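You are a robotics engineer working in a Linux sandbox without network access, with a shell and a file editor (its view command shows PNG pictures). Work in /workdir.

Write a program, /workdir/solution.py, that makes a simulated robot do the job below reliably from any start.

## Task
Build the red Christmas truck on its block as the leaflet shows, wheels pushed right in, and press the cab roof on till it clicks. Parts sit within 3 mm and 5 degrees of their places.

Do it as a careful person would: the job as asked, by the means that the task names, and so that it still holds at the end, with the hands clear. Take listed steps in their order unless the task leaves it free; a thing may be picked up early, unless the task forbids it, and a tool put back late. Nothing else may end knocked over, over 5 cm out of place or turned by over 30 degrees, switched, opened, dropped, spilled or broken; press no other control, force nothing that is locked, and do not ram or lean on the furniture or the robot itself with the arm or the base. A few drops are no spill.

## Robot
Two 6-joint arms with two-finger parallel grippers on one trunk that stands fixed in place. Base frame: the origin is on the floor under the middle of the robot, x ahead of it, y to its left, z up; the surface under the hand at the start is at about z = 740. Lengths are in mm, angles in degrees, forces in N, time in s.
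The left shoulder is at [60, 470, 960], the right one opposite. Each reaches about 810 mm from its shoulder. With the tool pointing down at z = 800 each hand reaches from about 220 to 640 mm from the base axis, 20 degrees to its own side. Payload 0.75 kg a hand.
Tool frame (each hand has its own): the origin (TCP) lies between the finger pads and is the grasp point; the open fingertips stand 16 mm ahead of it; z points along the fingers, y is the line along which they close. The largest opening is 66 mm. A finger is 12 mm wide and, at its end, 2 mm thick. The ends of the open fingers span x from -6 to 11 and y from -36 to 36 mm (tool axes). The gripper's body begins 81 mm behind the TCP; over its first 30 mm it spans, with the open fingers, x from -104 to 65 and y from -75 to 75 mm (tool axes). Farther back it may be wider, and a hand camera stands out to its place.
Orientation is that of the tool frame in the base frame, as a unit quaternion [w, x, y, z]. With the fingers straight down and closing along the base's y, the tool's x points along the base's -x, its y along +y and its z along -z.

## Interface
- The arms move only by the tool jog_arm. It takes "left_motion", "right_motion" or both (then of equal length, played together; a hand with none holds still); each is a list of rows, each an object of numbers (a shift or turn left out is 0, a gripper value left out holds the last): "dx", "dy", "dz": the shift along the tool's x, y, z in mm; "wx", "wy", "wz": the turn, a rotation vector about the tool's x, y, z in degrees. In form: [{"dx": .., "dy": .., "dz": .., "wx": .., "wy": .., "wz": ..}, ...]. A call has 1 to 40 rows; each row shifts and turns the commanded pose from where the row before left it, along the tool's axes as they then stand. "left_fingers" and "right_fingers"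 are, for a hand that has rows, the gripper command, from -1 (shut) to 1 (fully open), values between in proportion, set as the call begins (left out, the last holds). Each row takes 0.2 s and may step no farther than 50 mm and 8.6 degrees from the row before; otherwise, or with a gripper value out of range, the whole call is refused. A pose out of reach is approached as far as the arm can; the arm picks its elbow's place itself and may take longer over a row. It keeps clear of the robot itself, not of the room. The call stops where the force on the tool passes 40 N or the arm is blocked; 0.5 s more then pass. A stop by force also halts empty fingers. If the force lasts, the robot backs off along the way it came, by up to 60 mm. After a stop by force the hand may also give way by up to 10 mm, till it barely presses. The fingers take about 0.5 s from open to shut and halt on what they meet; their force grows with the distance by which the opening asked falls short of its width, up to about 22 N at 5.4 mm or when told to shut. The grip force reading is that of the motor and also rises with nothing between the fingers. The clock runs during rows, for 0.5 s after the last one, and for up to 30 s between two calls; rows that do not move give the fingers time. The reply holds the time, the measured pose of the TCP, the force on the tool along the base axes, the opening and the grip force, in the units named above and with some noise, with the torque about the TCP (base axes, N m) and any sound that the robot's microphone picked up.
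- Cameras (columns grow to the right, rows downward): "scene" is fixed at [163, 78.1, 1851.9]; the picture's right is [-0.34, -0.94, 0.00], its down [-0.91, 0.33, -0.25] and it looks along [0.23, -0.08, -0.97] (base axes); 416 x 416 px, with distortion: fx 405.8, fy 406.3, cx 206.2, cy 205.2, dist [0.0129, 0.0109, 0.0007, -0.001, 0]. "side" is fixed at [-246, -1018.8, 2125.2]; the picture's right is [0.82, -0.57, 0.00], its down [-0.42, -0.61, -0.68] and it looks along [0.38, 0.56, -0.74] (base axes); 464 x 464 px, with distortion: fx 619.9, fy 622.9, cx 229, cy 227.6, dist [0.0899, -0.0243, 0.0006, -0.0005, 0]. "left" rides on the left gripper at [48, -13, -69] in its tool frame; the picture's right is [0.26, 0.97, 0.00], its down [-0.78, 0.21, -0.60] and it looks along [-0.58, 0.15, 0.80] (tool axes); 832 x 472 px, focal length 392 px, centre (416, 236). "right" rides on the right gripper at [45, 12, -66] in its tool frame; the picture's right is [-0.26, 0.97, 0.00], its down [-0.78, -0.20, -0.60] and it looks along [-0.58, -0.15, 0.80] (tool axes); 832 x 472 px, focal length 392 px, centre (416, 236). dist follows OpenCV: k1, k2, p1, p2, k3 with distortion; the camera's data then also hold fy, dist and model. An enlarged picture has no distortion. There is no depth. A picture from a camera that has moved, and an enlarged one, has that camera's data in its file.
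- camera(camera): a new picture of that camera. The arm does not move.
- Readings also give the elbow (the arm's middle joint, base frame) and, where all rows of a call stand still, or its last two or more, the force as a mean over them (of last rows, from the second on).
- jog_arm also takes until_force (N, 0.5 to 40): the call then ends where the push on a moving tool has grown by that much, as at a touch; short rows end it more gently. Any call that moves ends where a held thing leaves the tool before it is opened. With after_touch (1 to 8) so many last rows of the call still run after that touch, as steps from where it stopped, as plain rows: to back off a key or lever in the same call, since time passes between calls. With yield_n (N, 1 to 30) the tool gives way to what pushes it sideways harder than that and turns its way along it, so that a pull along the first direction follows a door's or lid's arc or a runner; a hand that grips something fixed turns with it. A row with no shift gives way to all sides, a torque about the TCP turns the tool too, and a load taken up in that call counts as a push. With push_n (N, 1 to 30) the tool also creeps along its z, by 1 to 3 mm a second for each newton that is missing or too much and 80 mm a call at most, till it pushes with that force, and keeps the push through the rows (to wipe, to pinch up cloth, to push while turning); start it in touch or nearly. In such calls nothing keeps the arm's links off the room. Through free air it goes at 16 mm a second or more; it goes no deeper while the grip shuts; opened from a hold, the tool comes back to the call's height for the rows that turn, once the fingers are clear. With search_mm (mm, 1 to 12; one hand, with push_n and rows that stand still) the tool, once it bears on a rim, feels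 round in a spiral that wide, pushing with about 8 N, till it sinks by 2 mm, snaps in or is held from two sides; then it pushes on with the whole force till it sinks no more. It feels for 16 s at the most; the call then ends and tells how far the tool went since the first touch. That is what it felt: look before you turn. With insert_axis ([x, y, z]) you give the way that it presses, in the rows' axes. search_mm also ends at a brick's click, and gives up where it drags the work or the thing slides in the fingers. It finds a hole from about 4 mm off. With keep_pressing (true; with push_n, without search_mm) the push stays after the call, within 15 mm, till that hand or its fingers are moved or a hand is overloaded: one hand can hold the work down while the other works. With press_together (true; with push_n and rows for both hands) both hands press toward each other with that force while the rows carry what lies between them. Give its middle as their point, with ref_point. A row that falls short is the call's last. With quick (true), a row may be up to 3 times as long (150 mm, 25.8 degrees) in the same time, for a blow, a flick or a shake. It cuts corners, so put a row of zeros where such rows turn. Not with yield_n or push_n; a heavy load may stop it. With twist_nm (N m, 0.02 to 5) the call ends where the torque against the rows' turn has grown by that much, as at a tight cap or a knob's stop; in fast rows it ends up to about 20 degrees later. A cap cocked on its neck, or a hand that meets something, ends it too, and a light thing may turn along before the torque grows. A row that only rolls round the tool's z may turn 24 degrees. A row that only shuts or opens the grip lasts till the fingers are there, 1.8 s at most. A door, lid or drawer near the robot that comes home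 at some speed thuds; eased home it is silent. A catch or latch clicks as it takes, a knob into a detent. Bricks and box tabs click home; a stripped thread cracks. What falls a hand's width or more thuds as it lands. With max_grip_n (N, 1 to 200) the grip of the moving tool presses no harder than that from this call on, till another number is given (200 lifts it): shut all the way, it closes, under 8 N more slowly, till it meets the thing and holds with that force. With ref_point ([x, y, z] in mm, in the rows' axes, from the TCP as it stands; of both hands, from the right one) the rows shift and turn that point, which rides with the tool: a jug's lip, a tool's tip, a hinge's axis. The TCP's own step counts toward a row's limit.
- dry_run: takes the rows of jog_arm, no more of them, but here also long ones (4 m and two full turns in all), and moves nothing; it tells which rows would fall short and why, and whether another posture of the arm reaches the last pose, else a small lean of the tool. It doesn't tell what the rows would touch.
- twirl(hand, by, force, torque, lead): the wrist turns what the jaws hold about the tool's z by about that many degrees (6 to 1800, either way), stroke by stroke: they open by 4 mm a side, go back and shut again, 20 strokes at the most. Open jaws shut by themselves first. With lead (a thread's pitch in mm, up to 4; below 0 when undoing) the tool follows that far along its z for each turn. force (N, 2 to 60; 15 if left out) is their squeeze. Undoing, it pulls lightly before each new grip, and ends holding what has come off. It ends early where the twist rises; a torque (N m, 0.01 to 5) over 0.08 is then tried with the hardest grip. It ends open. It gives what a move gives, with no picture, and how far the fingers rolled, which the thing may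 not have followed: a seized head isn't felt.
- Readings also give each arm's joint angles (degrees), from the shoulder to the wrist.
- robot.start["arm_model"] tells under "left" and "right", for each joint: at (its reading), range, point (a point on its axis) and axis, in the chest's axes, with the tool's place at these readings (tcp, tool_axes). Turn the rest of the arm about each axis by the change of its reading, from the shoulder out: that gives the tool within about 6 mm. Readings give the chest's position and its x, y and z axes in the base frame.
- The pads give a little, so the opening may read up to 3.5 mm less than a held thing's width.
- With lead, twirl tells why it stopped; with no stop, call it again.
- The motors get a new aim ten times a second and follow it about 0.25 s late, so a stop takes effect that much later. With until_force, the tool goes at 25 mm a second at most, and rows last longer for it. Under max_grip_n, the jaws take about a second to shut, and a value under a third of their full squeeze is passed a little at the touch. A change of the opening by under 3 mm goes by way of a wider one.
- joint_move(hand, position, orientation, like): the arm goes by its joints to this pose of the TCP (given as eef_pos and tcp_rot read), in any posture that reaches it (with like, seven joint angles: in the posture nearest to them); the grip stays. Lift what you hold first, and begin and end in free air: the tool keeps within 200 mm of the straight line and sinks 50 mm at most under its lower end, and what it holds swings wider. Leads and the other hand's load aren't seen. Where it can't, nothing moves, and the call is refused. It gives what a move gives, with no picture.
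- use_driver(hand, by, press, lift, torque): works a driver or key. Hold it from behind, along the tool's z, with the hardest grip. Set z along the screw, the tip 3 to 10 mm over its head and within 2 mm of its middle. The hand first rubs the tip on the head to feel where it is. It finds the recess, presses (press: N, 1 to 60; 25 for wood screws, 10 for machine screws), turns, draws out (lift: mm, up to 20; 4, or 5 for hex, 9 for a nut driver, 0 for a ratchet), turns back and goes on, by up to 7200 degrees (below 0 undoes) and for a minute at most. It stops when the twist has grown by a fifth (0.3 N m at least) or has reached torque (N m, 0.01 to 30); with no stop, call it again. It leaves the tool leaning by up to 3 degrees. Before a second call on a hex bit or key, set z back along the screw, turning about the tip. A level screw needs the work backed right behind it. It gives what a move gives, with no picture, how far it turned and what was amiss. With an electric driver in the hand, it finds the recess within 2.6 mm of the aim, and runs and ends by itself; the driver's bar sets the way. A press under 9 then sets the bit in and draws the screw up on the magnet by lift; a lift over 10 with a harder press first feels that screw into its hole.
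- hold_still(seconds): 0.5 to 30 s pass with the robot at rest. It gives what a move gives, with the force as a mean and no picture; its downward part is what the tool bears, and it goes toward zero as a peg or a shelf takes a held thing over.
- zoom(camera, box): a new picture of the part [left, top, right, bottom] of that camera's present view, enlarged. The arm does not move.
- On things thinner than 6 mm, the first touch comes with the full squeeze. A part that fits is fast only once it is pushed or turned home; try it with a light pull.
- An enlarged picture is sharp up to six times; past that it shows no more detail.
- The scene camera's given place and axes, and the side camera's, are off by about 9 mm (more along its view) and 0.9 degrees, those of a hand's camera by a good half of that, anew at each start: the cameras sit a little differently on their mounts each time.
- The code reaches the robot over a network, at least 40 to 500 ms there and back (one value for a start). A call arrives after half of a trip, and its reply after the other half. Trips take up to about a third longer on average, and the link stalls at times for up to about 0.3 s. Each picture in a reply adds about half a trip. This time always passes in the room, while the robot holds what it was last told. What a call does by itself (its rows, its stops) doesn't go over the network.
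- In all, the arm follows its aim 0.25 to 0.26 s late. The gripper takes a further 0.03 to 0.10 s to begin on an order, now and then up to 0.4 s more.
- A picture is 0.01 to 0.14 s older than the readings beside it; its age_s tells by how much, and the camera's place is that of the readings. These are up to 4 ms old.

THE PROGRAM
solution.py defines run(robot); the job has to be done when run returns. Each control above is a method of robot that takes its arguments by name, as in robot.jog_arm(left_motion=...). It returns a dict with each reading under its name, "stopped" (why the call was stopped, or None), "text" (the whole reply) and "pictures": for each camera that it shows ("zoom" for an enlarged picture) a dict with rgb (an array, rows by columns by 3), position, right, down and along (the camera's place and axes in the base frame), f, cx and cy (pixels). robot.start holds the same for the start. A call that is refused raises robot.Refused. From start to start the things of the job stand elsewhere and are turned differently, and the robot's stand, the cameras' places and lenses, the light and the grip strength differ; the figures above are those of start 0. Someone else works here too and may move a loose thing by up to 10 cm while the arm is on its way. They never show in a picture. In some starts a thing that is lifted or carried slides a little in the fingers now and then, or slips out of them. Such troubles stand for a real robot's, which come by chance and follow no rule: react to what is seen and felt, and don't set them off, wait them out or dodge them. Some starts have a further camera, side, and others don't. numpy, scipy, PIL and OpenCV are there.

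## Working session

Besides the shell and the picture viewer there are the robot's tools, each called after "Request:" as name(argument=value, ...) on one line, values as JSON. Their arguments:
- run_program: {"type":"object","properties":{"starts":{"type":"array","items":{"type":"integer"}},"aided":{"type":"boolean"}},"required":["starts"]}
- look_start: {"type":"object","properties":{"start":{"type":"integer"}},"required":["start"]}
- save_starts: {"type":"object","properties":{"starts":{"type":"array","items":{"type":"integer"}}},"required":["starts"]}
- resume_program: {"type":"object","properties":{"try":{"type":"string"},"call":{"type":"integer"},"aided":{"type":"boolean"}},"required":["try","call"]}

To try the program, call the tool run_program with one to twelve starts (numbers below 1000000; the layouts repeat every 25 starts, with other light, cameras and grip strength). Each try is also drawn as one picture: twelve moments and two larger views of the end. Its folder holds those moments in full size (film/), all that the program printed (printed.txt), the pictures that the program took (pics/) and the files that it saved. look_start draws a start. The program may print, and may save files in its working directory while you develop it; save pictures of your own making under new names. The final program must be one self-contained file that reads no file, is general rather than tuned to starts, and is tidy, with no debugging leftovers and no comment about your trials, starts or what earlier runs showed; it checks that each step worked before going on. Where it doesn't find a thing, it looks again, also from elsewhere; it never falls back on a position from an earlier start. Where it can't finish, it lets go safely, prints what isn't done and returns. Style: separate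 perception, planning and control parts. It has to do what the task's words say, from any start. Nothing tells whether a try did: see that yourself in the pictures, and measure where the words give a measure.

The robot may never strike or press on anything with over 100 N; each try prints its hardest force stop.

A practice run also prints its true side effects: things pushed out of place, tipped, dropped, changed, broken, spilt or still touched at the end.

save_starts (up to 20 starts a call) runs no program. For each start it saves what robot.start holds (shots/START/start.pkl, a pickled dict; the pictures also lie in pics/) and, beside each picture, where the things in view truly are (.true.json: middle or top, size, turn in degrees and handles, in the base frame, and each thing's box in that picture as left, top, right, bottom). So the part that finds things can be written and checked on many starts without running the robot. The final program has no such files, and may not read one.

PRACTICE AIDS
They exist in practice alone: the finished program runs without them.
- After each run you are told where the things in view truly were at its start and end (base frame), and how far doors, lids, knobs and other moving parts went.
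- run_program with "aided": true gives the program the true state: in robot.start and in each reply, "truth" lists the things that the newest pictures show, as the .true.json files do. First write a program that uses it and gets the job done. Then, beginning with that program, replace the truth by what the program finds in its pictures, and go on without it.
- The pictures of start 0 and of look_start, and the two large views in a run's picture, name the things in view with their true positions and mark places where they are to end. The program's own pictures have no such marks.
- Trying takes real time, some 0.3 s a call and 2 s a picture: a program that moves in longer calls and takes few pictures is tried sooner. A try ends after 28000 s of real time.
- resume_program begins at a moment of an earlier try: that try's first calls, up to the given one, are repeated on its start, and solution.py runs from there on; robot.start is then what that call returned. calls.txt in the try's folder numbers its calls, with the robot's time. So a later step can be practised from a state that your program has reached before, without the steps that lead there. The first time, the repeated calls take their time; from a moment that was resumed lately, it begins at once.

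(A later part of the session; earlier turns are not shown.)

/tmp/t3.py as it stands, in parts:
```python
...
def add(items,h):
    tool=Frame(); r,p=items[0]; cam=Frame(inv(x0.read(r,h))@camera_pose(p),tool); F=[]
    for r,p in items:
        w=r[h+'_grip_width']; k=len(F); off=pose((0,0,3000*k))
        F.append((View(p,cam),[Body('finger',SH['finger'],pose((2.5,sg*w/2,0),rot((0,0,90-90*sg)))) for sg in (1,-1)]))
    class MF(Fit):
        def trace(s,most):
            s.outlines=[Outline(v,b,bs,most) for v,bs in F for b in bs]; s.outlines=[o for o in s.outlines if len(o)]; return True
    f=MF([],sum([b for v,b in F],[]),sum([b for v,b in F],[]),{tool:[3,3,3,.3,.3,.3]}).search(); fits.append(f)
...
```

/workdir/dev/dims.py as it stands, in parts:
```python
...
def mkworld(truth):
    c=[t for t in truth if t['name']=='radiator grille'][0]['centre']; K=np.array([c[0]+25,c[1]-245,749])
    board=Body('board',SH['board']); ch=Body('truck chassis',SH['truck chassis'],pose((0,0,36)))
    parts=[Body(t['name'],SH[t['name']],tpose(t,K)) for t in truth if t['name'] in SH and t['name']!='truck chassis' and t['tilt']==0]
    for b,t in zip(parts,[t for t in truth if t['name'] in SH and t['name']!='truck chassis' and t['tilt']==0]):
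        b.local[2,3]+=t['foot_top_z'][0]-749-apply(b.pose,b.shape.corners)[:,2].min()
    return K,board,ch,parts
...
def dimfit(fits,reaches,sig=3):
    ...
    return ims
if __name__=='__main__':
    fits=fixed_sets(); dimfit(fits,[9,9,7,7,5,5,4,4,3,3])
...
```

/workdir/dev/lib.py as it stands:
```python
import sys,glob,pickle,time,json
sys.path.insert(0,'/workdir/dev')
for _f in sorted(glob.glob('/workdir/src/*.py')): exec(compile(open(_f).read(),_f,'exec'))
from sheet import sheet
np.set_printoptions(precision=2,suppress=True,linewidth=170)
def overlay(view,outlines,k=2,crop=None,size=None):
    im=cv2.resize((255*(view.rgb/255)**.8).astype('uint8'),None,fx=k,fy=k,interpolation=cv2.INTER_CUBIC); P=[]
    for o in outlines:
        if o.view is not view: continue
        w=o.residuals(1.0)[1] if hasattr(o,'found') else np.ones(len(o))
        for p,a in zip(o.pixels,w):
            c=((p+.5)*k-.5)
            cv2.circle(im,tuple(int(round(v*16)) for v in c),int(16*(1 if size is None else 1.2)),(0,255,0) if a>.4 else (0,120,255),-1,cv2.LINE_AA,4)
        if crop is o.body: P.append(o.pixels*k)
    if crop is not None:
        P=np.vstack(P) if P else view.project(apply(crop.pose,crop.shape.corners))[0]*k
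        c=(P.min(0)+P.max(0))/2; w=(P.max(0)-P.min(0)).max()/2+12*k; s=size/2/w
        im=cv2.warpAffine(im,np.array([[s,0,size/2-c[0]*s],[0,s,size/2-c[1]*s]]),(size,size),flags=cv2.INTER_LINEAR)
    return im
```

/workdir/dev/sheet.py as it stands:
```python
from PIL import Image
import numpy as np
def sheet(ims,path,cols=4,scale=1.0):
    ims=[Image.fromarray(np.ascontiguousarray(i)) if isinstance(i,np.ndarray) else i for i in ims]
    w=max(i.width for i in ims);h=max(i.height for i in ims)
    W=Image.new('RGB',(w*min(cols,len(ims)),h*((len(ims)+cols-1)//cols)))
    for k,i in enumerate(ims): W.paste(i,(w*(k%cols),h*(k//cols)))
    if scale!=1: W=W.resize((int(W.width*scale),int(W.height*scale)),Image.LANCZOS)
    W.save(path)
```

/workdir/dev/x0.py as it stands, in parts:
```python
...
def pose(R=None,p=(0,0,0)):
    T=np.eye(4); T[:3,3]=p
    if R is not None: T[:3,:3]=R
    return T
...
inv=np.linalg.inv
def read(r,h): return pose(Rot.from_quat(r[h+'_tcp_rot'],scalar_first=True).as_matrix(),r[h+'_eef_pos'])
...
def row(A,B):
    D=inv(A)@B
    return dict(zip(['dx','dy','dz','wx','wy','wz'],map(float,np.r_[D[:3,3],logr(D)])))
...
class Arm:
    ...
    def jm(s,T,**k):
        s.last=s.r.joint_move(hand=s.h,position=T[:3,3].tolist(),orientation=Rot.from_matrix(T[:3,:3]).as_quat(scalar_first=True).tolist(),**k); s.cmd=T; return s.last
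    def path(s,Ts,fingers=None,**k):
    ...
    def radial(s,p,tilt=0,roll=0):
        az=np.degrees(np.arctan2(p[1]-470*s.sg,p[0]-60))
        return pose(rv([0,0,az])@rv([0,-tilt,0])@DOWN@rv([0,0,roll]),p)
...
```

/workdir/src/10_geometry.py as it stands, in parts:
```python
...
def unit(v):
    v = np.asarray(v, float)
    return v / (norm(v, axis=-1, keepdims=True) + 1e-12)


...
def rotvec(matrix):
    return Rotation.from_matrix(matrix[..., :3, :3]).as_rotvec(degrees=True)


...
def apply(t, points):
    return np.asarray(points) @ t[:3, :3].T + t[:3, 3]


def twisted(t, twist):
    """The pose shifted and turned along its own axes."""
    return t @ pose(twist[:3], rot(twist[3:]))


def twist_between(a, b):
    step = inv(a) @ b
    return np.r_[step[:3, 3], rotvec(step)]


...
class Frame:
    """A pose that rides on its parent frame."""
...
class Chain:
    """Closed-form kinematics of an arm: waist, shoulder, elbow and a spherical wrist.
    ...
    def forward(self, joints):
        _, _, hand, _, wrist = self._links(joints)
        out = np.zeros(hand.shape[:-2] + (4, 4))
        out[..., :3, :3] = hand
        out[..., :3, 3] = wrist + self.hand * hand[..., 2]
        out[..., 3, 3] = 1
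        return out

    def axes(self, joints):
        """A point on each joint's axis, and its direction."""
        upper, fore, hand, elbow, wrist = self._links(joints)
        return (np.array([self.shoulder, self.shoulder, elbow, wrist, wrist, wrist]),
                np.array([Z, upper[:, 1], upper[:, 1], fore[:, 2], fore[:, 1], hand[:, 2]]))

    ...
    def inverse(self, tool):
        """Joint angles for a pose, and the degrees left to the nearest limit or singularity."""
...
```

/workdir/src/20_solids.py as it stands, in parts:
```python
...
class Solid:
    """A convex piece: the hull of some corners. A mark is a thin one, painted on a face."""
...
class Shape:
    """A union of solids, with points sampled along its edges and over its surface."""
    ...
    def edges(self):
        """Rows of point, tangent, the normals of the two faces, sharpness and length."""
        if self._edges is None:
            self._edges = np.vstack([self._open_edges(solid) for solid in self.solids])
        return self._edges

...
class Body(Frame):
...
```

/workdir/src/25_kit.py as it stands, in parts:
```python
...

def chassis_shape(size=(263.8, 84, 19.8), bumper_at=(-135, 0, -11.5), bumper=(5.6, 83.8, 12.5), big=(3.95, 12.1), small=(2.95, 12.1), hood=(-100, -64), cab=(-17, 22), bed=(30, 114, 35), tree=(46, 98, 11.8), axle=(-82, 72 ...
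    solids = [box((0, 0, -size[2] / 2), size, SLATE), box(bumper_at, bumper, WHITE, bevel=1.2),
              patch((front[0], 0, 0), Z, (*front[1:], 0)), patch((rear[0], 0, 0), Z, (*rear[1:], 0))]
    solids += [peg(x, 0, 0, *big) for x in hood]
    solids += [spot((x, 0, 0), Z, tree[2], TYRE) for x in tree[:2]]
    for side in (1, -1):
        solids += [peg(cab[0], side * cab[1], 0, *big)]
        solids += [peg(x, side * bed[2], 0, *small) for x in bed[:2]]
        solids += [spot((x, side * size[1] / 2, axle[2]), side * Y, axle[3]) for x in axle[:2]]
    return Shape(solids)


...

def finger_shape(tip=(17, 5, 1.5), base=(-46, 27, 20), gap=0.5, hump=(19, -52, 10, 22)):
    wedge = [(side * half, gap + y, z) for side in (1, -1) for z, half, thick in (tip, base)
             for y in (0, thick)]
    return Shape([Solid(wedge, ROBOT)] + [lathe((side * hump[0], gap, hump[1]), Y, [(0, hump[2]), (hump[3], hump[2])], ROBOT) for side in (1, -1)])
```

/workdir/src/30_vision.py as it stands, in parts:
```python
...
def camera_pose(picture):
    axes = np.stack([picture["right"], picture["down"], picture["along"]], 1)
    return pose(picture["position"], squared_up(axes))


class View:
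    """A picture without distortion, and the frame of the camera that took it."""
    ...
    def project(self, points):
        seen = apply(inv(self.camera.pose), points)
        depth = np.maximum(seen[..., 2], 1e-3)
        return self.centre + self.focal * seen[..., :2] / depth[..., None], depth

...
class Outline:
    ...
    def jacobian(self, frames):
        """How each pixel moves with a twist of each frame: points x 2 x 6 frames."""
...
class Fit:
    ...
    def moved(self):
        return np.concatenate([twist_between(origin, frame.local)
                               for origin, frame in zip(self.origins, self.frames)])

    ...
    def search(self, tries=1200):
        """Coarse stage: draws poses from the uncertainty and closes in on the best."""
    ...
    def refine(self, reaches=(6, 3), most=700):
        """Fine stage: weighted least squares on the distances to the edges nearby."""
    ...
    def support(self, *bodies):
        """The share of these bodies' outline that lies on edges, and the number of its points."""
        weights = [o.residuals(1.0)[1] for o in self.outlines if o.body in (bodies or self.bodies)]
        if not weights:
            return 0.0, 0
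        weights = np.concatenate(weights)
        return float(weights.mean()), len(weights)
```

View /tmp/a.png

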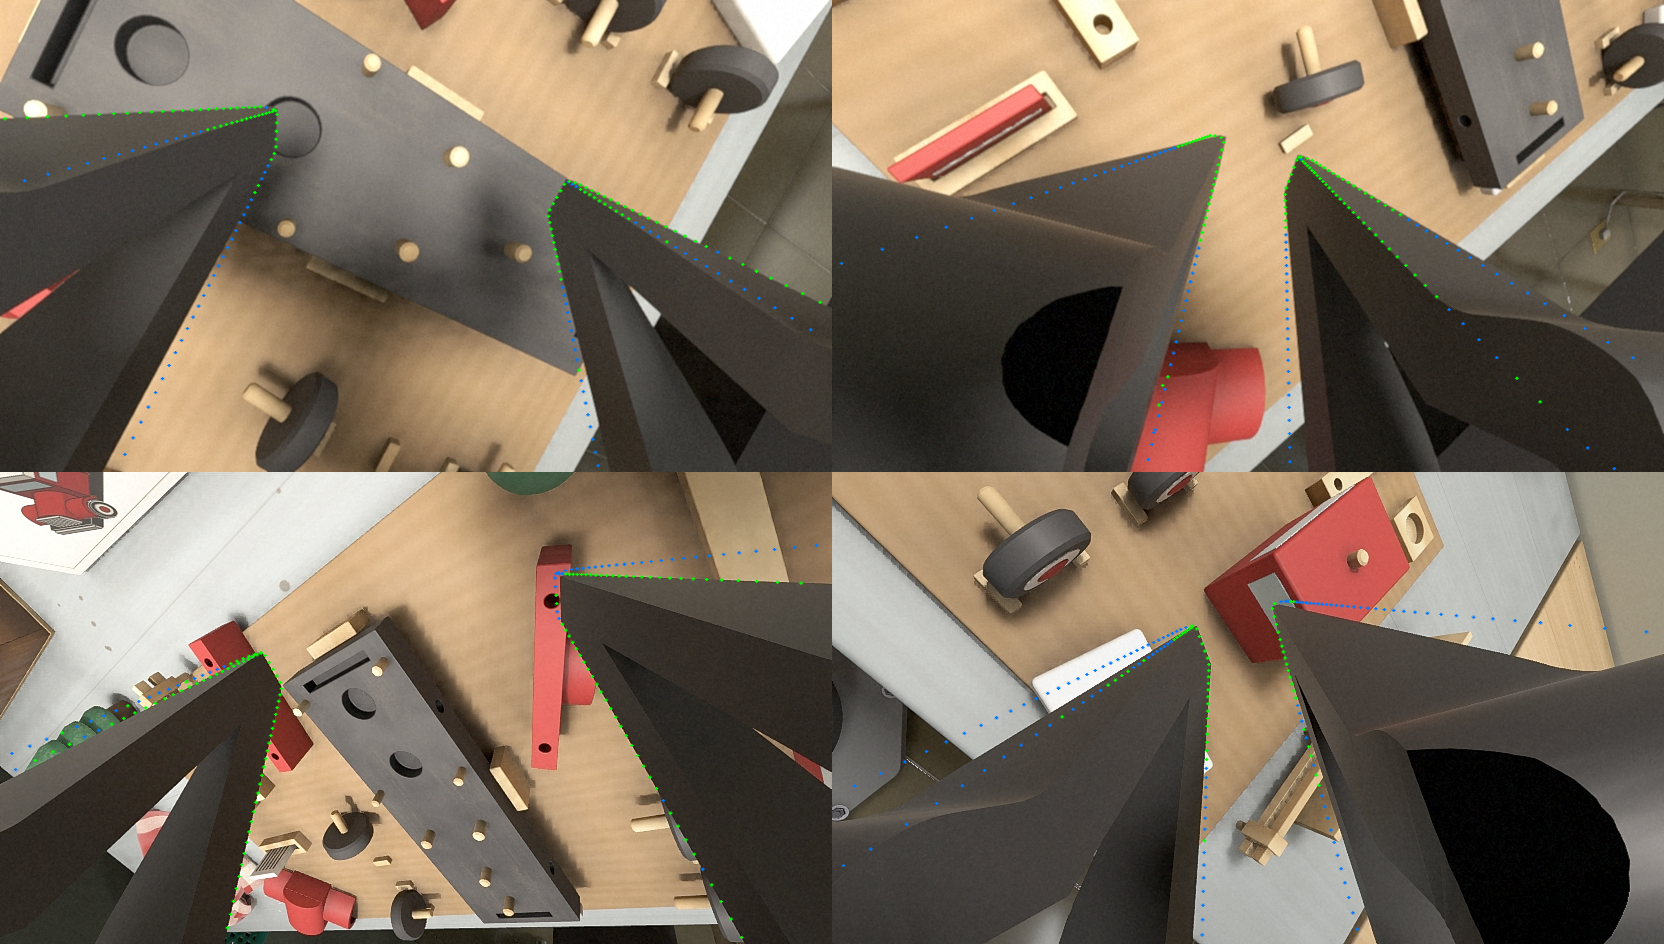

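```bash
cd /workdir && cat > /tmp/t4.py <<'E'
exec(open('/workdir/dev/lib.py').read())
import x0
from scipy.optimize import least_squares
D=pickle.load(open('runs/006_start10/d.pkl','rb')); S=D['start']
V={h:View(S['pictures'][h],Frame(inv(x0.read(S,h))@camera_pose(S['pictures'][h]))) for h in ('left','right')}
# near, far, apex, line far inner, line near outer, line near inner
O=[('left',16.5,-1,(392,137),None,None,None,(130,197),None),('left',16.5,1,(466,156),(454,190),(476,225),(477,471),(760,328),(600,293)),
('left',65.9,-1,(277,109),(275,152),(238,173),(110,471),(0,119),(40,183)),('left',65.9,1,(566,180),(548,213),(588,247),(610,471),(831,319),(770,322)),
('right',17,-1,(365,154),(379,190),(357,226),(361,471),(62,338),(215,308)),('right',17,1,(442,134),None,None,None,(730,193),None),
('right',65.9,-1,(262,180),(282,214),(242,251),(226,471),(0,310),None),('right',65.9,1,(560,104),(560,148),(603,172),(745,471),(831,112),None)]
def res(x):
    P=x[:18].reshape(6,3); M={'left':x[18:24],'right':x[24:30]}; r=list(x[18:30]/np.tile([3,3,3,.3,.3,.3],2))+list((P[3:,2]+45)*10)
    for h,w,sg,*o in O:
        Q=np.vstack([P,P[0]+[0,1,0]]); u=V[h].project(apply(twisted(np.eye(4),M[h]),(Q+[0,w/2,0])*[1,sg,1]))[0]
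        for k in range(3):
            if o[k]: r+=list(u[k]-o[k])
        for k,a in ((3,1),(4,6),(5,0)):
            if o[k]: d=unit(u[k]-u[a]); e=o[k]-u[a]; r.append((d[0]*e[1]-d[1]*e[0])/(3 if k==5 else 1))
    return np.array(r)
x=np.r_[7,0,16,-3,0,16,2,0,0,-25,2,-45,28,20,-45,28,2,-45,np.zeros(12)]
s=least_squares(res,x); print(s.x[:18].reshape(6,3),s.x[18:].reshape(2,6),s.fun[15:].std())
E
python3 /tmp/t4.py
```

```text
[[ 14.25   0.33  11.3 ]
 [  5.06  -0.12  10.44]
 [  8.08   2.05  -6.83]
 [-15.1    5.03 -45.  ]
 [ 24.72  27.71 -45.  ]
 [ 22.84  10.53 -45.  ]] [[-0.83 -0.01  1.19  0.93 -0.15  0.34]
 [ 0.82  1.48 -1.19  0.12  0.15  0.12]] 1.1583318087492462
```

```bash
cd /workdir && cat >> /tmp/t4.py <<'E'
def res2(y):
    h,yi,az,ay,bh,bi,bo,sk=y[:8]
    r=res(np.r_[2.5+h,yi,16,2.5-h,yi,16,2.5+sk*(16-az)/61,ay,az,2.5+sk-bh,bi,-45,2.5+sk+bh,bo,-45,2.5+sk+bh,bi,-45,y[8:]]); return np.r_[r,sk*W]
for W in (0,10):
    s=least_squares(res2,np.r_[5,0,0,1,24,5,25,0,np.zeros(12)]); print(s.x[:8],s.x[8:].reshape(2,6),s.fun[15:].std())
E
python3 /tmp/t4.py | tail -4; python3 - <<'E'
s=open('/workdir/src/25_kit.py').read()
s=s[:s.index('def finger_shape')]+'''def finger_shape(tip=(16, 4.6, 0, 1.2), base=(21.5, 7, 29), mid=(0, 0), hump=(19, -52, 10, 7, 29)):
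    wedge = [(m + side * half, y, z) for side in (1, -1) for m, (z, half, *ys) in zip(mid, (tip, (-45, *base)))
             for y in ys]
    return Shape([Solid(wedge, ROBOT)])
'''
open('/workdir/src/25_kit.py','w').write(s)
E
python3 /tmp/t3.py
```

```text
[ 4.83  0.36 -1.96  2.27 21.88  5.93 28.53 -5.1 ] [[ 5.93  0.13 -3.15  0.74 -0.16  0.27]
 [ 7.58  1.47 -5.6   0.18  0.17  0.12]] 1.3696979390059107
[ 5.    0.93 -3.79  2.37 20.    4.21 25.74 -0.25] [[ 4.43  0.15 -1.02  0.39  1.12  0.28]
 [ 6.11  1.4  -3.48  0.42  1.46  0.1 ]] 1.8507449166999983
finger tip=[17.2, 5.3, 2.8, 1.4], base=[20.0, 3.9, 24.9], mid=[-0.0, 0.0], hump=[19.0, -52.0, 10.0, 7.0, 29.0]
[ 0.99 -0.02 -1.44  0.77 -0.33  0.31] [ 0.18 -0.67 -2.63 -0.77 -0.53 -0.45] [4.23 3.01 5.47 0.85 0.4  0.49]
[0.5  0.51 0.55 0.59 0.51 0.45 0.6  0.62 0.69 0.6  0.59 0.57 0.42 0.52 0.59 0.47 0.56 0.62 0.58 0.74 0.71 0.66 0.67 0.65 0.67 0.68 0.45 0.62 0.58 0.74 0.48 0.77 0.71
 0.57 0.57 0.67 0.67 0.54 0.64 0.62 0.65 0.55 0.62 0.63 0.66 0.63 0.6  0.64 0.45 0.67 0.51 0.57 0.76 0.45]
[[ 0.4   3.17 -7.07  0.15 -0.98  0.27]
 [ 0.87  2.36 -6.83  0.33 -1.07  0.31]
 [ 3.03  2.36 -5.23 -1.11 -0.45 -0.72]
 [ 2.27  2.17 -5.37 -0.88 -0.43 -0.58]
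 [-5.04  0.11  1.47  0.34 -0.55  0.53]
 [-4.27  0.16  1.41  0.39 -0.72  0.45]
 [-5.54 -0.74  3.58 -1.03 -1.22 -0.31]
 [-5.98 -1.21  3.95 -0.86 -1.28 -0.27]]
```

View /tmp/a.png

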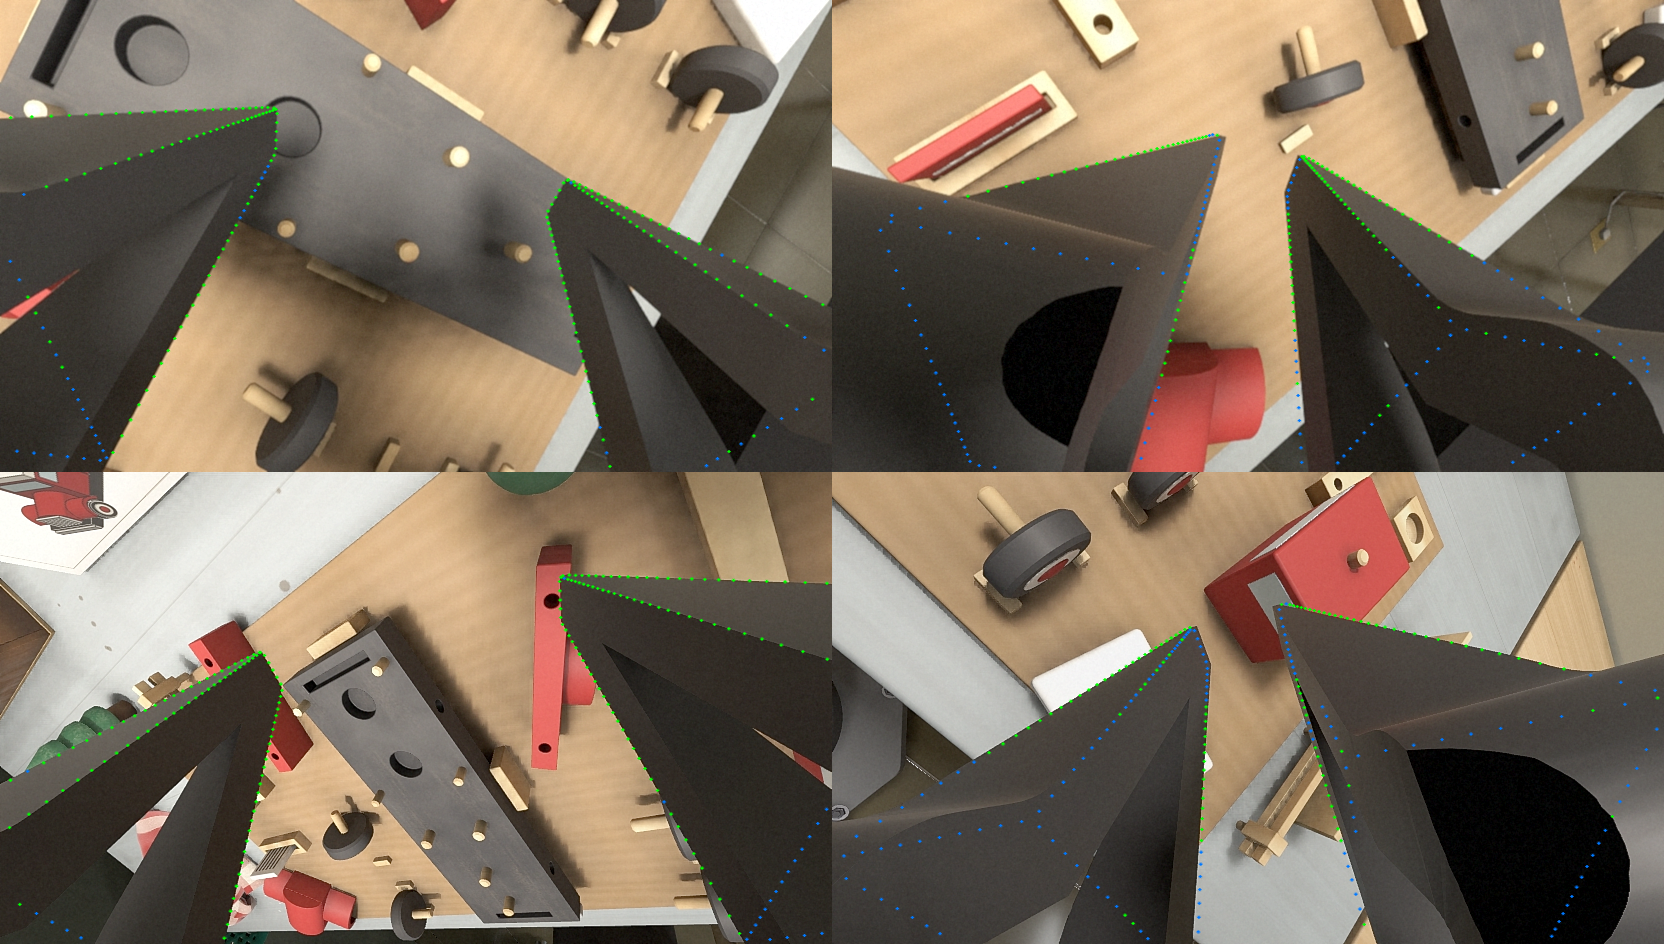

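```bash
cd /workdir && sed -i 's/rot((0,0,90-90\*sg))/np.diag([1,sg,1])/' /tmp/t3.py && sed -i 's/tip=(16, 4.6, 0, 1.2), base=(21.5, 7, 29), mid=(0, 0)/tip=(16, 4.8, 0.3, 1.4), base=(21.9, 5.9, 28.5), mid=(0, -5)/' src/25_kit.py && sed -i 's/^dimfit.*/dimfit(fits,[10,10,7,7,5,5,5,5,4,4,4,4,3,3,3,3],sig=5)/; s/for v,bs in F for b in bs\]; /for v,bs in F for b in bs]; [cut(o) for o in s.outlines]; /; s/^fits=\[\]/fits=[]\ndef cut(o):\n    k=o.points[:,2]>-35; o.contrast=o.contrast[k]; o.materials=o.materials[k]; o.keep(k)/' /tmp/t3.py && python3 /tmp/t3.py
```

```text
finger tip=[16.0, 5.0, -0.0, 1.6], base=[21.8, 5.9, 28.8], mid=[1.4, -3.5], hump=[19.0, -52.0, 10.0, 7.0, 29.0]
[0.55 0.18 0.19 0.05 0.08 0.08] [-0.58 -0.68 -0.17 -0.1  -0.03 -0.15] [4.22 2.87 5.18 0.3  0.29 0.32]
[0.74 0.77 0.76 0.79 0.73 0.62 0.81 0.82 0.79 0.8  0.75 0.75 0.54 0.64 0.74 0.81 0.82 0.79 0.67 0.81 0.82 0.78 0.82 0.82 0.76 0.75 0.81 0.76 0.74 0.76 0.79 0.82 0.79
 0.71 0.76 0.83 0.83 0.79 0.75 0.75 0.75 0.71 0.73 0.81 0.81 0.82 0.83 0.77 0.67 0.75 0.68 0.71 0.79 0.64]
[[-0.46  3.18 -4.54 -0.44 -0.6   0.11]
 [ 0.09  2.34 -4.48 -0.3  -0.51  0.11]
 [ 2.08  2.4  -2.48 -0.19 -0.09 -0.27]
 [ 1.36  2.18 -2.67 -0.12  0.01 -0.25]
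 [-5.77  0.22  4.19 -0.55  0.18  0.2 ]
 [-4.98  0.28  4.16 -0.4   0.09  0.19]
 [-6.16 -0.88  6.1  -0.37 -0.47 -0.07]
 [-6.61 -1.32  6.57 -0.17 -0.54 -0.01]]
```

```bash
cd /workdir && python3 - <<'E'
s=open('/workdir/src/25_kit.py').read()
s=s[:s.index('def finger_shape')]+'''def finger_corners(side, levels):
    return [(x, side * y, z) for z, xs, ys in levels for x in xs for y in ys]


def finger_shape(side, margin=0.0):
    """One finger in tool axes, shut. It is a wedge whose inner face leans in towards the tip."""
    m = margin
    wedge = [(16 + m, (-1.1 - m, 8.9 + m), (-m, 1.6 + m)), (-45, (-22.8 - m, 20.8 + m), (5.9 - m, 28.8 + m))]
    root = [wedge[1], (-53, (-29, 26), (6, 32)), (-62, (-29, 26), (6, 33)), (-81, (-23, 19), (8, 33))]
    return Shape([Solid(finger_corners(side, levels), ROBOT) for levels in (wedge, root)])
'''
open('/workdir/src/25_kit.py','w').write(s)
E
cat > dev/cal.py <<'E'
exec(open('/workdir/dev/dims.py').read().replace("if __name__","if 0 and __name__"))
import x0
FS={(sg,m):finger_shape(sg,m) for sg in (1,-1) for m in (0,.6)}
for sg in (1,-1): FS[sg,0]._edges=FS[sg,0].edges[FS[sg,0].edges[:,2]>-35]
def fing(w,tool,m): return [Body('finger',FS[sg,m],pose((0,sg*w/2,0)),tool) for sg in (1,-1)]
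OUT={}; ims=[]; ALL=[]
for s in (3,10):
  D=pickle.load(open(f'runs/006_start{s}/d.pkl','rb')); S=D['start']; K,board,ch,parts=mkworld(S['truth'])
  for h in ('left','right'):
    tool=Frame(); p=S['pictures'][h]; cam=Frame(inv(x0.read(S,h))@camera_pose(p),tool); b=fing(S[h+'_grip_width'],None,0)
    f=Fit([View(p,cam)],b,b,{tool:[4,3,5,.3,.3,.3]}).search().refine((10,6,3,3)); M=cam.pose; print(f.moved(),f.support())
    R=[]
    for hh,Tc,r,p in D['views']:
        if hh!=h: continue
        T=x0.read(r,h); tool=Frame(inv(pose(K))@T); v=View(p,Frame(M,tool)); sc=[table,board,ch]+parts+fing(r[h+'_grip_width'],tool,.6)
        Fit([v],[board,ch]+parts,sc,{tool:[6,6,6,2.5,2.5,2.5]}).search(3000)
        Fit([v],[board,ch]+parts,sc,{tool:[3,3,3,1,1,1]}).search().refine()
        f=Fit([v],[board,ch],sc,{tool:[3,3,3,1,1,1]}).refine((4,3))
        Tt=pose(K)@tool.pose; R.append((Tc,T,Tt,r,f.support(),f.covariance)); ALL.append(f)
        if s==3 and h=='left': print(np.array(r[h+'_joint angles'])[[0,1,3,4,5,6]].round(),Tt[:3,3]-T[:3,3],rotvec(Tt@inv(T)),np.round(f.support(),2))
        if len(R) in (3,14): ims.append(overlay(v,f.outlines,1))
    OUT[s,h]=(S,R)
pickle.dump(OUT,open('/tmp/cal.pkl','wb')); sheet(ims[:4],'/tmp/a.png',2)
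dimfit(ALL[::2],[4,4,3,3])
E
time python3 dev/cal.py | head -36
```

```text
[ 0.14  2.33 -4.62 -0.3  -0.48  0.1 ] (0.7635447811054529, 172)
[ 18.  30.  83.  29.  56. 159.] [-0.2   0.61  0.4 ] [ 0.18 -1.19  1.07] [  0.67 712.  ]
[ 64.  32.  74. -19.  75. 145.] [-3.08 -4.51 -1.23] [-1.09 -1.1  -0.32] [  0.77 808.  ]
[ 34.  49.  51.  30.  67. 139.] [ 0.5  -1.29 -0.32] [ 0.01 -1.1   1.14] [  0.74 451.  ]
[ 59.  42.  62.   1.  68. 138.] [-2.06 -3.98 -0.5 ] [-0.93 -1.28  0.36] [  0.77 570.  ]
[ 57.  21. 103.  11.  27. 137.] [-1.95 -1.73  1.32] [-0.77 -1.25  0.49] [  0.75 687.  ]
[ 59.  38.  71. -23.  48. 130.] [-4.36 -4.67  1.11] [-1.12 -1.14 -0.57] [  0.71 462.  ]
[ 65.  40.  62.   5.  82. 112.] [-1.56 -4.35 -2.63] [-0.86 -1.39  0.56] [  0.74 660.  ]
[ 26.  18. 103.  12.  32.  93.] [-0.91 -0.28  2.71] [-0.1  -1.81  0.66] [  0.78 411.  ]
[ 36.  10. 114.  20.  28.  69.] [-0.39 -0.15  2.32] [-0.27 -1.74  0.9 ] [  0.72 435.  ]
[55. 17. 98. 14. 54. 65.] [-0.83 -3.08 -0.86] [-0.83 -1.69  0.88] [  0.75 865.  ]
[ 71.  45.  55. -26.  99.  61.] [-2.37 -5.15 -2.98] [-1.19 -1.39 -0.75] [  0.72 689.  ]
[ 62.   7. 119. -28.  55.  40.] [-4.1  -4.89 -0.93] [-1.55 -1.04 -0.66] [  0.65 539.  ]
[56. 20. 95.  9. 59. 37.] [-1.21 -3.55 -1.03] [-0.9  -1.81  0.57] [  0.76 843.  ]
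[44. 20. 97. -7. 57. 25.] [-1.65 -3.54  0.18] [-1.05 -1.94  0.  ] [  0.72 624.  ]
[ 36.   5. 126.  36.  32.  24.] [0.11 1.21 0.32] [ 0.3  -1.96  1.17] [  0.69 453.  ]
[ 69.  17.  98. -12.  73.  15.] [-3.21 -4.95 -2.26] [-1.65 -1.27 -0.35] [  0.75 900.  ]
[ 63. -24. 160. -63.  36.   8.] [-8.79 -4.54 -2.01] [-1.23  0.63 -1.37] [  0.7 792. ]
[ 48.  21.  90.   6.  68. -13.] [-1.03 -3.68 -0.95] [-1.12 -1.84  0.53] [  0.72 613.  ]
[ 51.  13. 110. -15.  46. -20.] [-3.35 -4.57  0.36] [-1.53 -1.32 -0.34] [  0.68 639.  ]
[ 24.  26.  86.   1.  90. -46.] [-0.5  -2.43 -2.31] [-0.45 -2.02  0.27] [  0.72 631.  ]
[ 26.  37.  66.  19.  83. -48.] [ 0.07 -2.09 -1.21] [-0.43 -1.92  1.09] [  0.66 710.  ]
[ 69.   7. 121. -43.  42. -51.] [-7.15 -4.82 -1.21] [-1.55  0.15 -1.13] [  0.67 847.  ]
[ 35.  20.  95.  -1.  47. -93.] [-1.57 -3.27  2.03] [-1.05 -1.53  0.13] [  0.7 776. ]
[  32.   13.  114.    8.   24. -102.] [-2.08 -1.32  2.91] [-0.92 -1.86  0.22] [  0.69 370.  ]
[  27.   27.   84.    9.   51. -111.] [-0.71 -1.67  1.97] [-0.74 -1.65  0.39] [  0.68 858.  ]
[  37.   29.   84.   -4.   44. -114.] [-1.93 -3.37  2.2 ] [-1.07 -1.32 -0.03] [  0.69 799.  ]
[  57.   28.   84.  -13.   60. -120.] [-3.09 -4.33 -0.43] [-1.45 -0.69 -0.3 ] [  0.8 474. ]
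[  37.   32.   75.   14.   70. -145.] [-0.99 -2.29 -0.59] [-0.65 -1.3   0.68] [  0.7 730. ]
[  52.   33.   73.   -4.   65. -148.] [-1.85 -4.06 -0.55] [-1.11 -0.92  0.11] [  0.79 580.  ]
[   7.   22.   98.   29.   55. -151.] [-0.87  1.05  0.26] [ 0.22 -1.41  1.04] [  0.74 544.  ]
[ 1.42  2.19 -2.81 -0.13  0.04 -0.25] (0.7550435146794648, 174)
[-4.94  0.27  4.05 -0.39  0.11  0.2 ] (0.7688561065701125, 166)
[-6.55 -1.31  6.46 -0.19 -0.48 -0.01] (0.7385900073815185, 163)
board length=349.3, width=609.5, thick=8.2, chock=[6.8, 19.7, 5.9], chock_y=135.0, cup=[39.6, 39.7, 8.8], cup_at=[130.1, 265.1], bar=[107.7, 19.8, 17.8], bar_at=[100.1, 195.0], bar_r=3.9, fence=[39.6, 8.2, 22.2], fence_at=[-143.4, 137.4, 46.7, -4.8], rack=[21.8, 67.6, 11.6], slot=[7.5, 57.9, 0.6]
truck chassis size=[263.8, 84.0, 19.7], bumper_at=[-134.9, -0.0, -11.4], bumper=[5.3, 83.4, 11.7], big=[3.9, 12.4], small=[2.9, 12.3], hood=[-100.0, -63.9], cab=[-16.9, 22.0], bed=[30.1, 114.1, 35.0], tree=[45.9, 97.8, 11.6], axle=[-81.9, 72.0, -9.1, 3.9], front=[-121.9, 6.8, 47.1], rear=[121.9, 6.8, 54.9]
real	1m12.507s
user	1m10.492s
sys	0m1.727s
```

View /tmp/a.png

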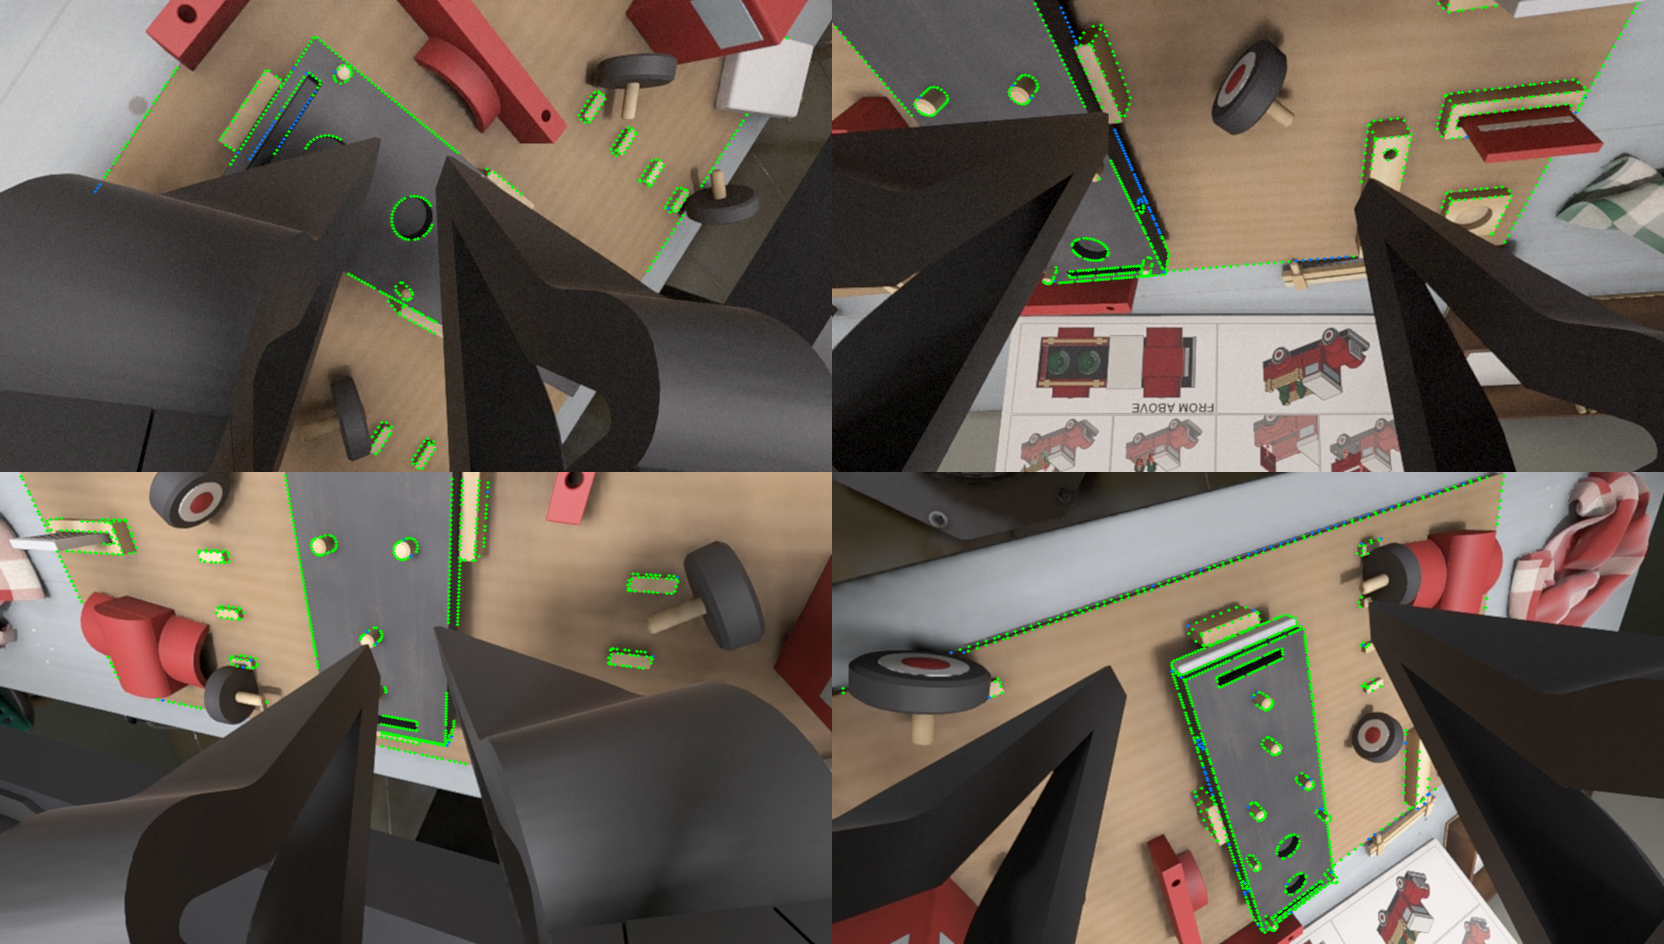

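```bash
cd /workdir && sed -i 's/rear=(123, 7.2, 55.2)/rear=(122, 7, 55)/; s/front=(-122, 7.2, 47.2)/front=(-122, 7, 47.1)/; s/axle=(-82, 72, -10, 4.5)/axle=(-82, 72, -9, 4.2)/; s/tree=(46, 98, 11.8)/tree=(46, 98, 11.7)/' src/25_kit.py && cat > /tmp/t5.py <<'E'
exec(open('/workdir/dev/lib.py').read())
OUT=pickle.load(open('/tmp/cal.pkl','rb'))
for (s,h),(S,R) in OUT.items():
    ch=Chain(S['arm_model'][h],pose([0,0,960])); F={k:[] for k in ('off','tool','base','sag','link','back','dir')}; y=[]; Q=[];DQ=[]; G=[]
    for Tc,T,Tt,r,sup,cov in R:
        q=ch.inverse(T)[0]; J=ch.jacobian(q); P,A=ch.axes(q); y.append(twist_between(T,Tt)); Q.append(q); dq=ch.inverse(Tc)[0]-q; DQ.append(dq)
        ms=[(1,.9,(P[1]+P[2])/2),(2,.7,(P[2]+P[3])/2),(5,.8,apply(T,(-8,0,-105)))]
        tq=np.array([sum(m*9.81*np.cross(c-P[j],-Z)@A[j]/1000 for k,m,c in ms if k>=j) for j in range(6)]); G.append(tq)
        F['off'].append(J); F['tool'].append(np.eye(6)); F['sag'].append((J*tq)[:,1:5]); F['back'].append((J*np.tanh(tq/.03))[:,[3,5]]); F['dir'].append(J*np.sign(dq))
        F['base'].append(np.stack([twist_between(T,twisted(np.eye(4),e*.01)@T)*100 for e in np.eye(6)],1))
        F['link'].append(np.stack([np.r_[unit(v)@T[:3,:3],0,0,0] for v in (P[2]-P[1],P[3]-P[2],A[1])],1))
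    y=np.array(y); W=np.array([1,1,1,4,4,4]); print(s,h,'raw',np.sqrt((y**2).mean(0)),min(r[4][0] for r in R))
    for keys in (['off','tool'],['off','tool','sag'],['off','tool','sag','back'],['off','tool','sag','back','dir'],['off','tool','sag','back','base','link']):
        A=np.concatenate([np.array(F[k]) for k in keys],2); Aw=(A*W[:,None]).reshape(-1,A.shape[2])
        x=np.linalg.solve(Aw.T@Aw+.01*np.eye(A.shape[2]),Aw.T@(y*W).ravel()); print('  ',keys[-1],(y-A@x).std(0),x if keys[-1] in('back','link') else x[-6:] if keys[-1]=='dir' else '')
    print('   cmd-read',np.mean(DQ,0),np.std(DQ,0),'tq',np.mean(G,0))
E
python3 /tmp/t5.py
```

```text
3 left raw [3.19 3.07 1.66 1.29 1.36 0.25] 0.646862380372986
   tool [0.79 0.8  1.02 0.21 0.26 0.1 ] 
   sag [0.65 0.65 0.96 0.18 0.27 0.1 ] 
   back [0.65 0.65 0.96 0.18 0.27 0.1 ] [-0.53 -0.66  0.46  0.49 -2.42 -0.46 -0.19 -0.52 -1.56 -0.12 -0.27 -0.46  0.02  0.28 -0.09 -0.77  0.02 -0.03]
   dir [0.66 0.59 0.97 0.18 0.25 0.11] [-0.02 -0.01  0.02  0.03 -0.08 -0.01]
   link [0.15 0.18 0.18 0.06 0.07 0.06] [ 0.1   0.16  0.48  0.2  -2.13 -0.22 -0.32 -0.08 -0.88 -0.1  -0.33 -0.22 -0.01  0.   -0.18 -0.23  0.02 -0.02  0.14  0.8  -1.39  0.06 -0.38 -0.2   0.21 -0.64  0.04]
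   cmd-read [ 0.02 -0.74 -0.63  0.08  0.08  0.14] [0.26 0.74 0.49 0.33 0.3  0.41] tq [0.   6.38 3.16 0.   0.09 0.  ]
3 right raw [4.54 4.88 5.66 2.47 2.27 5.04] 0.6034050945131025
   tool [1.76 1.21 0.96 0.25 0.18 0.19] 
   sag [1.46 1.04 1.12 0.21 0.21 0.18] 
   back [1.46 1.03 1.12 0.21 0.21 0.18] [-0.37 -1.21 -0.47  3.02 -2.67  1.44  0.04  0.84 -2.03  0.09 -0.1   1.44 -0.    0.64 -0.2  -0.66  0.05 -0.08]
   dir [1.43 0.99 1.11 0.22 0.21 0.18] [-0.01  0.01  0.    0.02  0.05 -0.  ]
   link [0.24 0.31 0.27 0.08 0.1  0.08] [ 0.97 -0.41 -0.06  2.71 -2.08  1.24 -0.26  0.06 -1.32  0.19 -0.15  1.24 -0.   -0.05 -0.42 -0.18  0.01 -0.04 -0.47  0.98  1.09  0.07  0.47 -1.87 -0.54  0.24 -0.02]
   cmd-read [ 0.03 -1.   -0.36 -0.02 -0.17  0.12] [0.24 0.77 0.57 0.48 0.34 0.42] tq [ 0.    6.81  3.3  -0.    0.17  0.  ]
10 left raw [3.7  3.89 4.97 2.5  2.97 5.14] 0.6272992494570083
   tool [1.24 1.2  0.71 0.19 0.19 0.13] 
   sag [0.99 0.93 0.79 0.18 0.2  0.12] 
   back [0.99 0.93 0.79 0.18 0.21 0.1 ] [-1.55  1.    1.03  4.86  0.51  0.54 -0.57 -0.2  -1.1  -0.22 -0.09  0.54 -0.02 -0.61 -0.32  0.6  -0.02  0.11]
   dir [0.97 0.91 0.79 0.18 0.2  0.1 ] [ 0.03 -0.52 -0.   -0.    0.01  0.02]
   link [0.18 0.2  0.22 0.08 0.07 0.06] [-1.15 -0.2   0.41  4.53  0.29  0.64 -0.25 -0.2  -1.37 -0.28 -0.09  0.64 -0.   -0.04 -0.14 -0.25 -0.    0.02  0.39  3.88 -3.63  0.42  0.01 -0.3  -0.4   0.36 -0.2 ]
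   cmd-read [ 0.04 -1.02 -0.56 -0.07  0.01  0.09] [0.13 0.8  0.53 0.23 0.33 0.25] tq [0.   7.43 3.35 0.09 0.15 0.  ]
10 right raw [3.44 3.02 2.45 1.61 1.92 1.43] 0.6863600844410277
   tool [1.16 1.34 0.68 0.17 0.17 0.14] 
   sag [0.95 1.02 0.56 0.16 0.19 0.11] 
   back [0.95 1.01 0.56 0.16 0.19 0.11] [ 0.42  1.18  0.14 -2.36  1.99  0.23 -0.64 -0.19 -0.19  0.13 -0.19  0.23 -0.03 -0.48 -0.59  0.23  0.02  0.  ]
   dir [0.92 1.02 0.56 0.15 0.19 0.1 ] [-0.    0.   -0.01  0.04  0.03  0.08]
   link [0.17 0.19 0.23 0.07 0.08 0.06] [ 0.23 -0.01 -0.12 -2.33  1.68  0.36 -0.3   0.04 -0.67  0.05 -0.17  0.36 -0.01  0.01 -0.08 -0.14 -0.01 -0.06  0.36 -2.62 -2.4  -0.27  0.1   0.43 -0.22 -0.18  0.06]
   cmd-read [-0.   -0.81 -0.78 -0.05  0.15  0.01] [0.12 0.74 0.64 0.29 0.35 0.35] tq [0.   6.39 3.18 0.04 0.12 0.  ]
```

```bash
cd /workdir
cat > solution.py <<'E'
import sys; sys.path.insert(0,'/workdir/dev')
import x0,pickle
exec(open('/workdir/src/10_geometry.py').read())
def run(robot):
    S=robot.start; rng=np.random.default_rng(1)
    arms=[x0.Arm(robot,h) for h in ('left','right')]; L=[]
    for a,p,t in zip(arms,([400,150,930],[560,-80,930]),(10,35)):
        a.ch=Chain(S['arm_model'][a.h],pose([0,0,960])); a.jm(a.radial(p,t,30)); a.q0=a.ch.inverse(a.cmd)[0]
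    def go(tag,dqs):
        k={}
        for a in arms:
            rows=[]
            for d in dqs:
                T=a.ch.forward(a.q0+d); rows.append(x0.row(a.cmd,T)); a.cmd=T
            k[a.h+'_motion']=rows
        r=robot.jog_arm(**k); L.append((tag,np.zeros(6)+dqs[-1],r))
    sg=np.array([1,1,-1,1,1,1])
    go('s',[-2*sg]*2); go('s',[-1.5*sg,-1*sg])
    for v in list(np.arange(-.8,1.01,.2))+list(np.arange(.8,-1.61,-.2)): go('s',[v*sg])
    for k in range(6): go('w',[-1.6*sg]*8)
    for amp,n,per in ((1.0,8,1),(1.0,8,2),(2.0,8,1)):
        for k in range(4):
            t=rng.uniform(-3,3,6)
            go('p',[t,t])
            go(f'd{amp}{per}',[t+sg*amp*(1-i/n)*(-1)**i for i in range(n) for _ in range(per)]+[t])
    pickle.dump((S,[a.q0 for a in arms],L),open('d.pkl','wb'))
E
```

```text
(no output)
```

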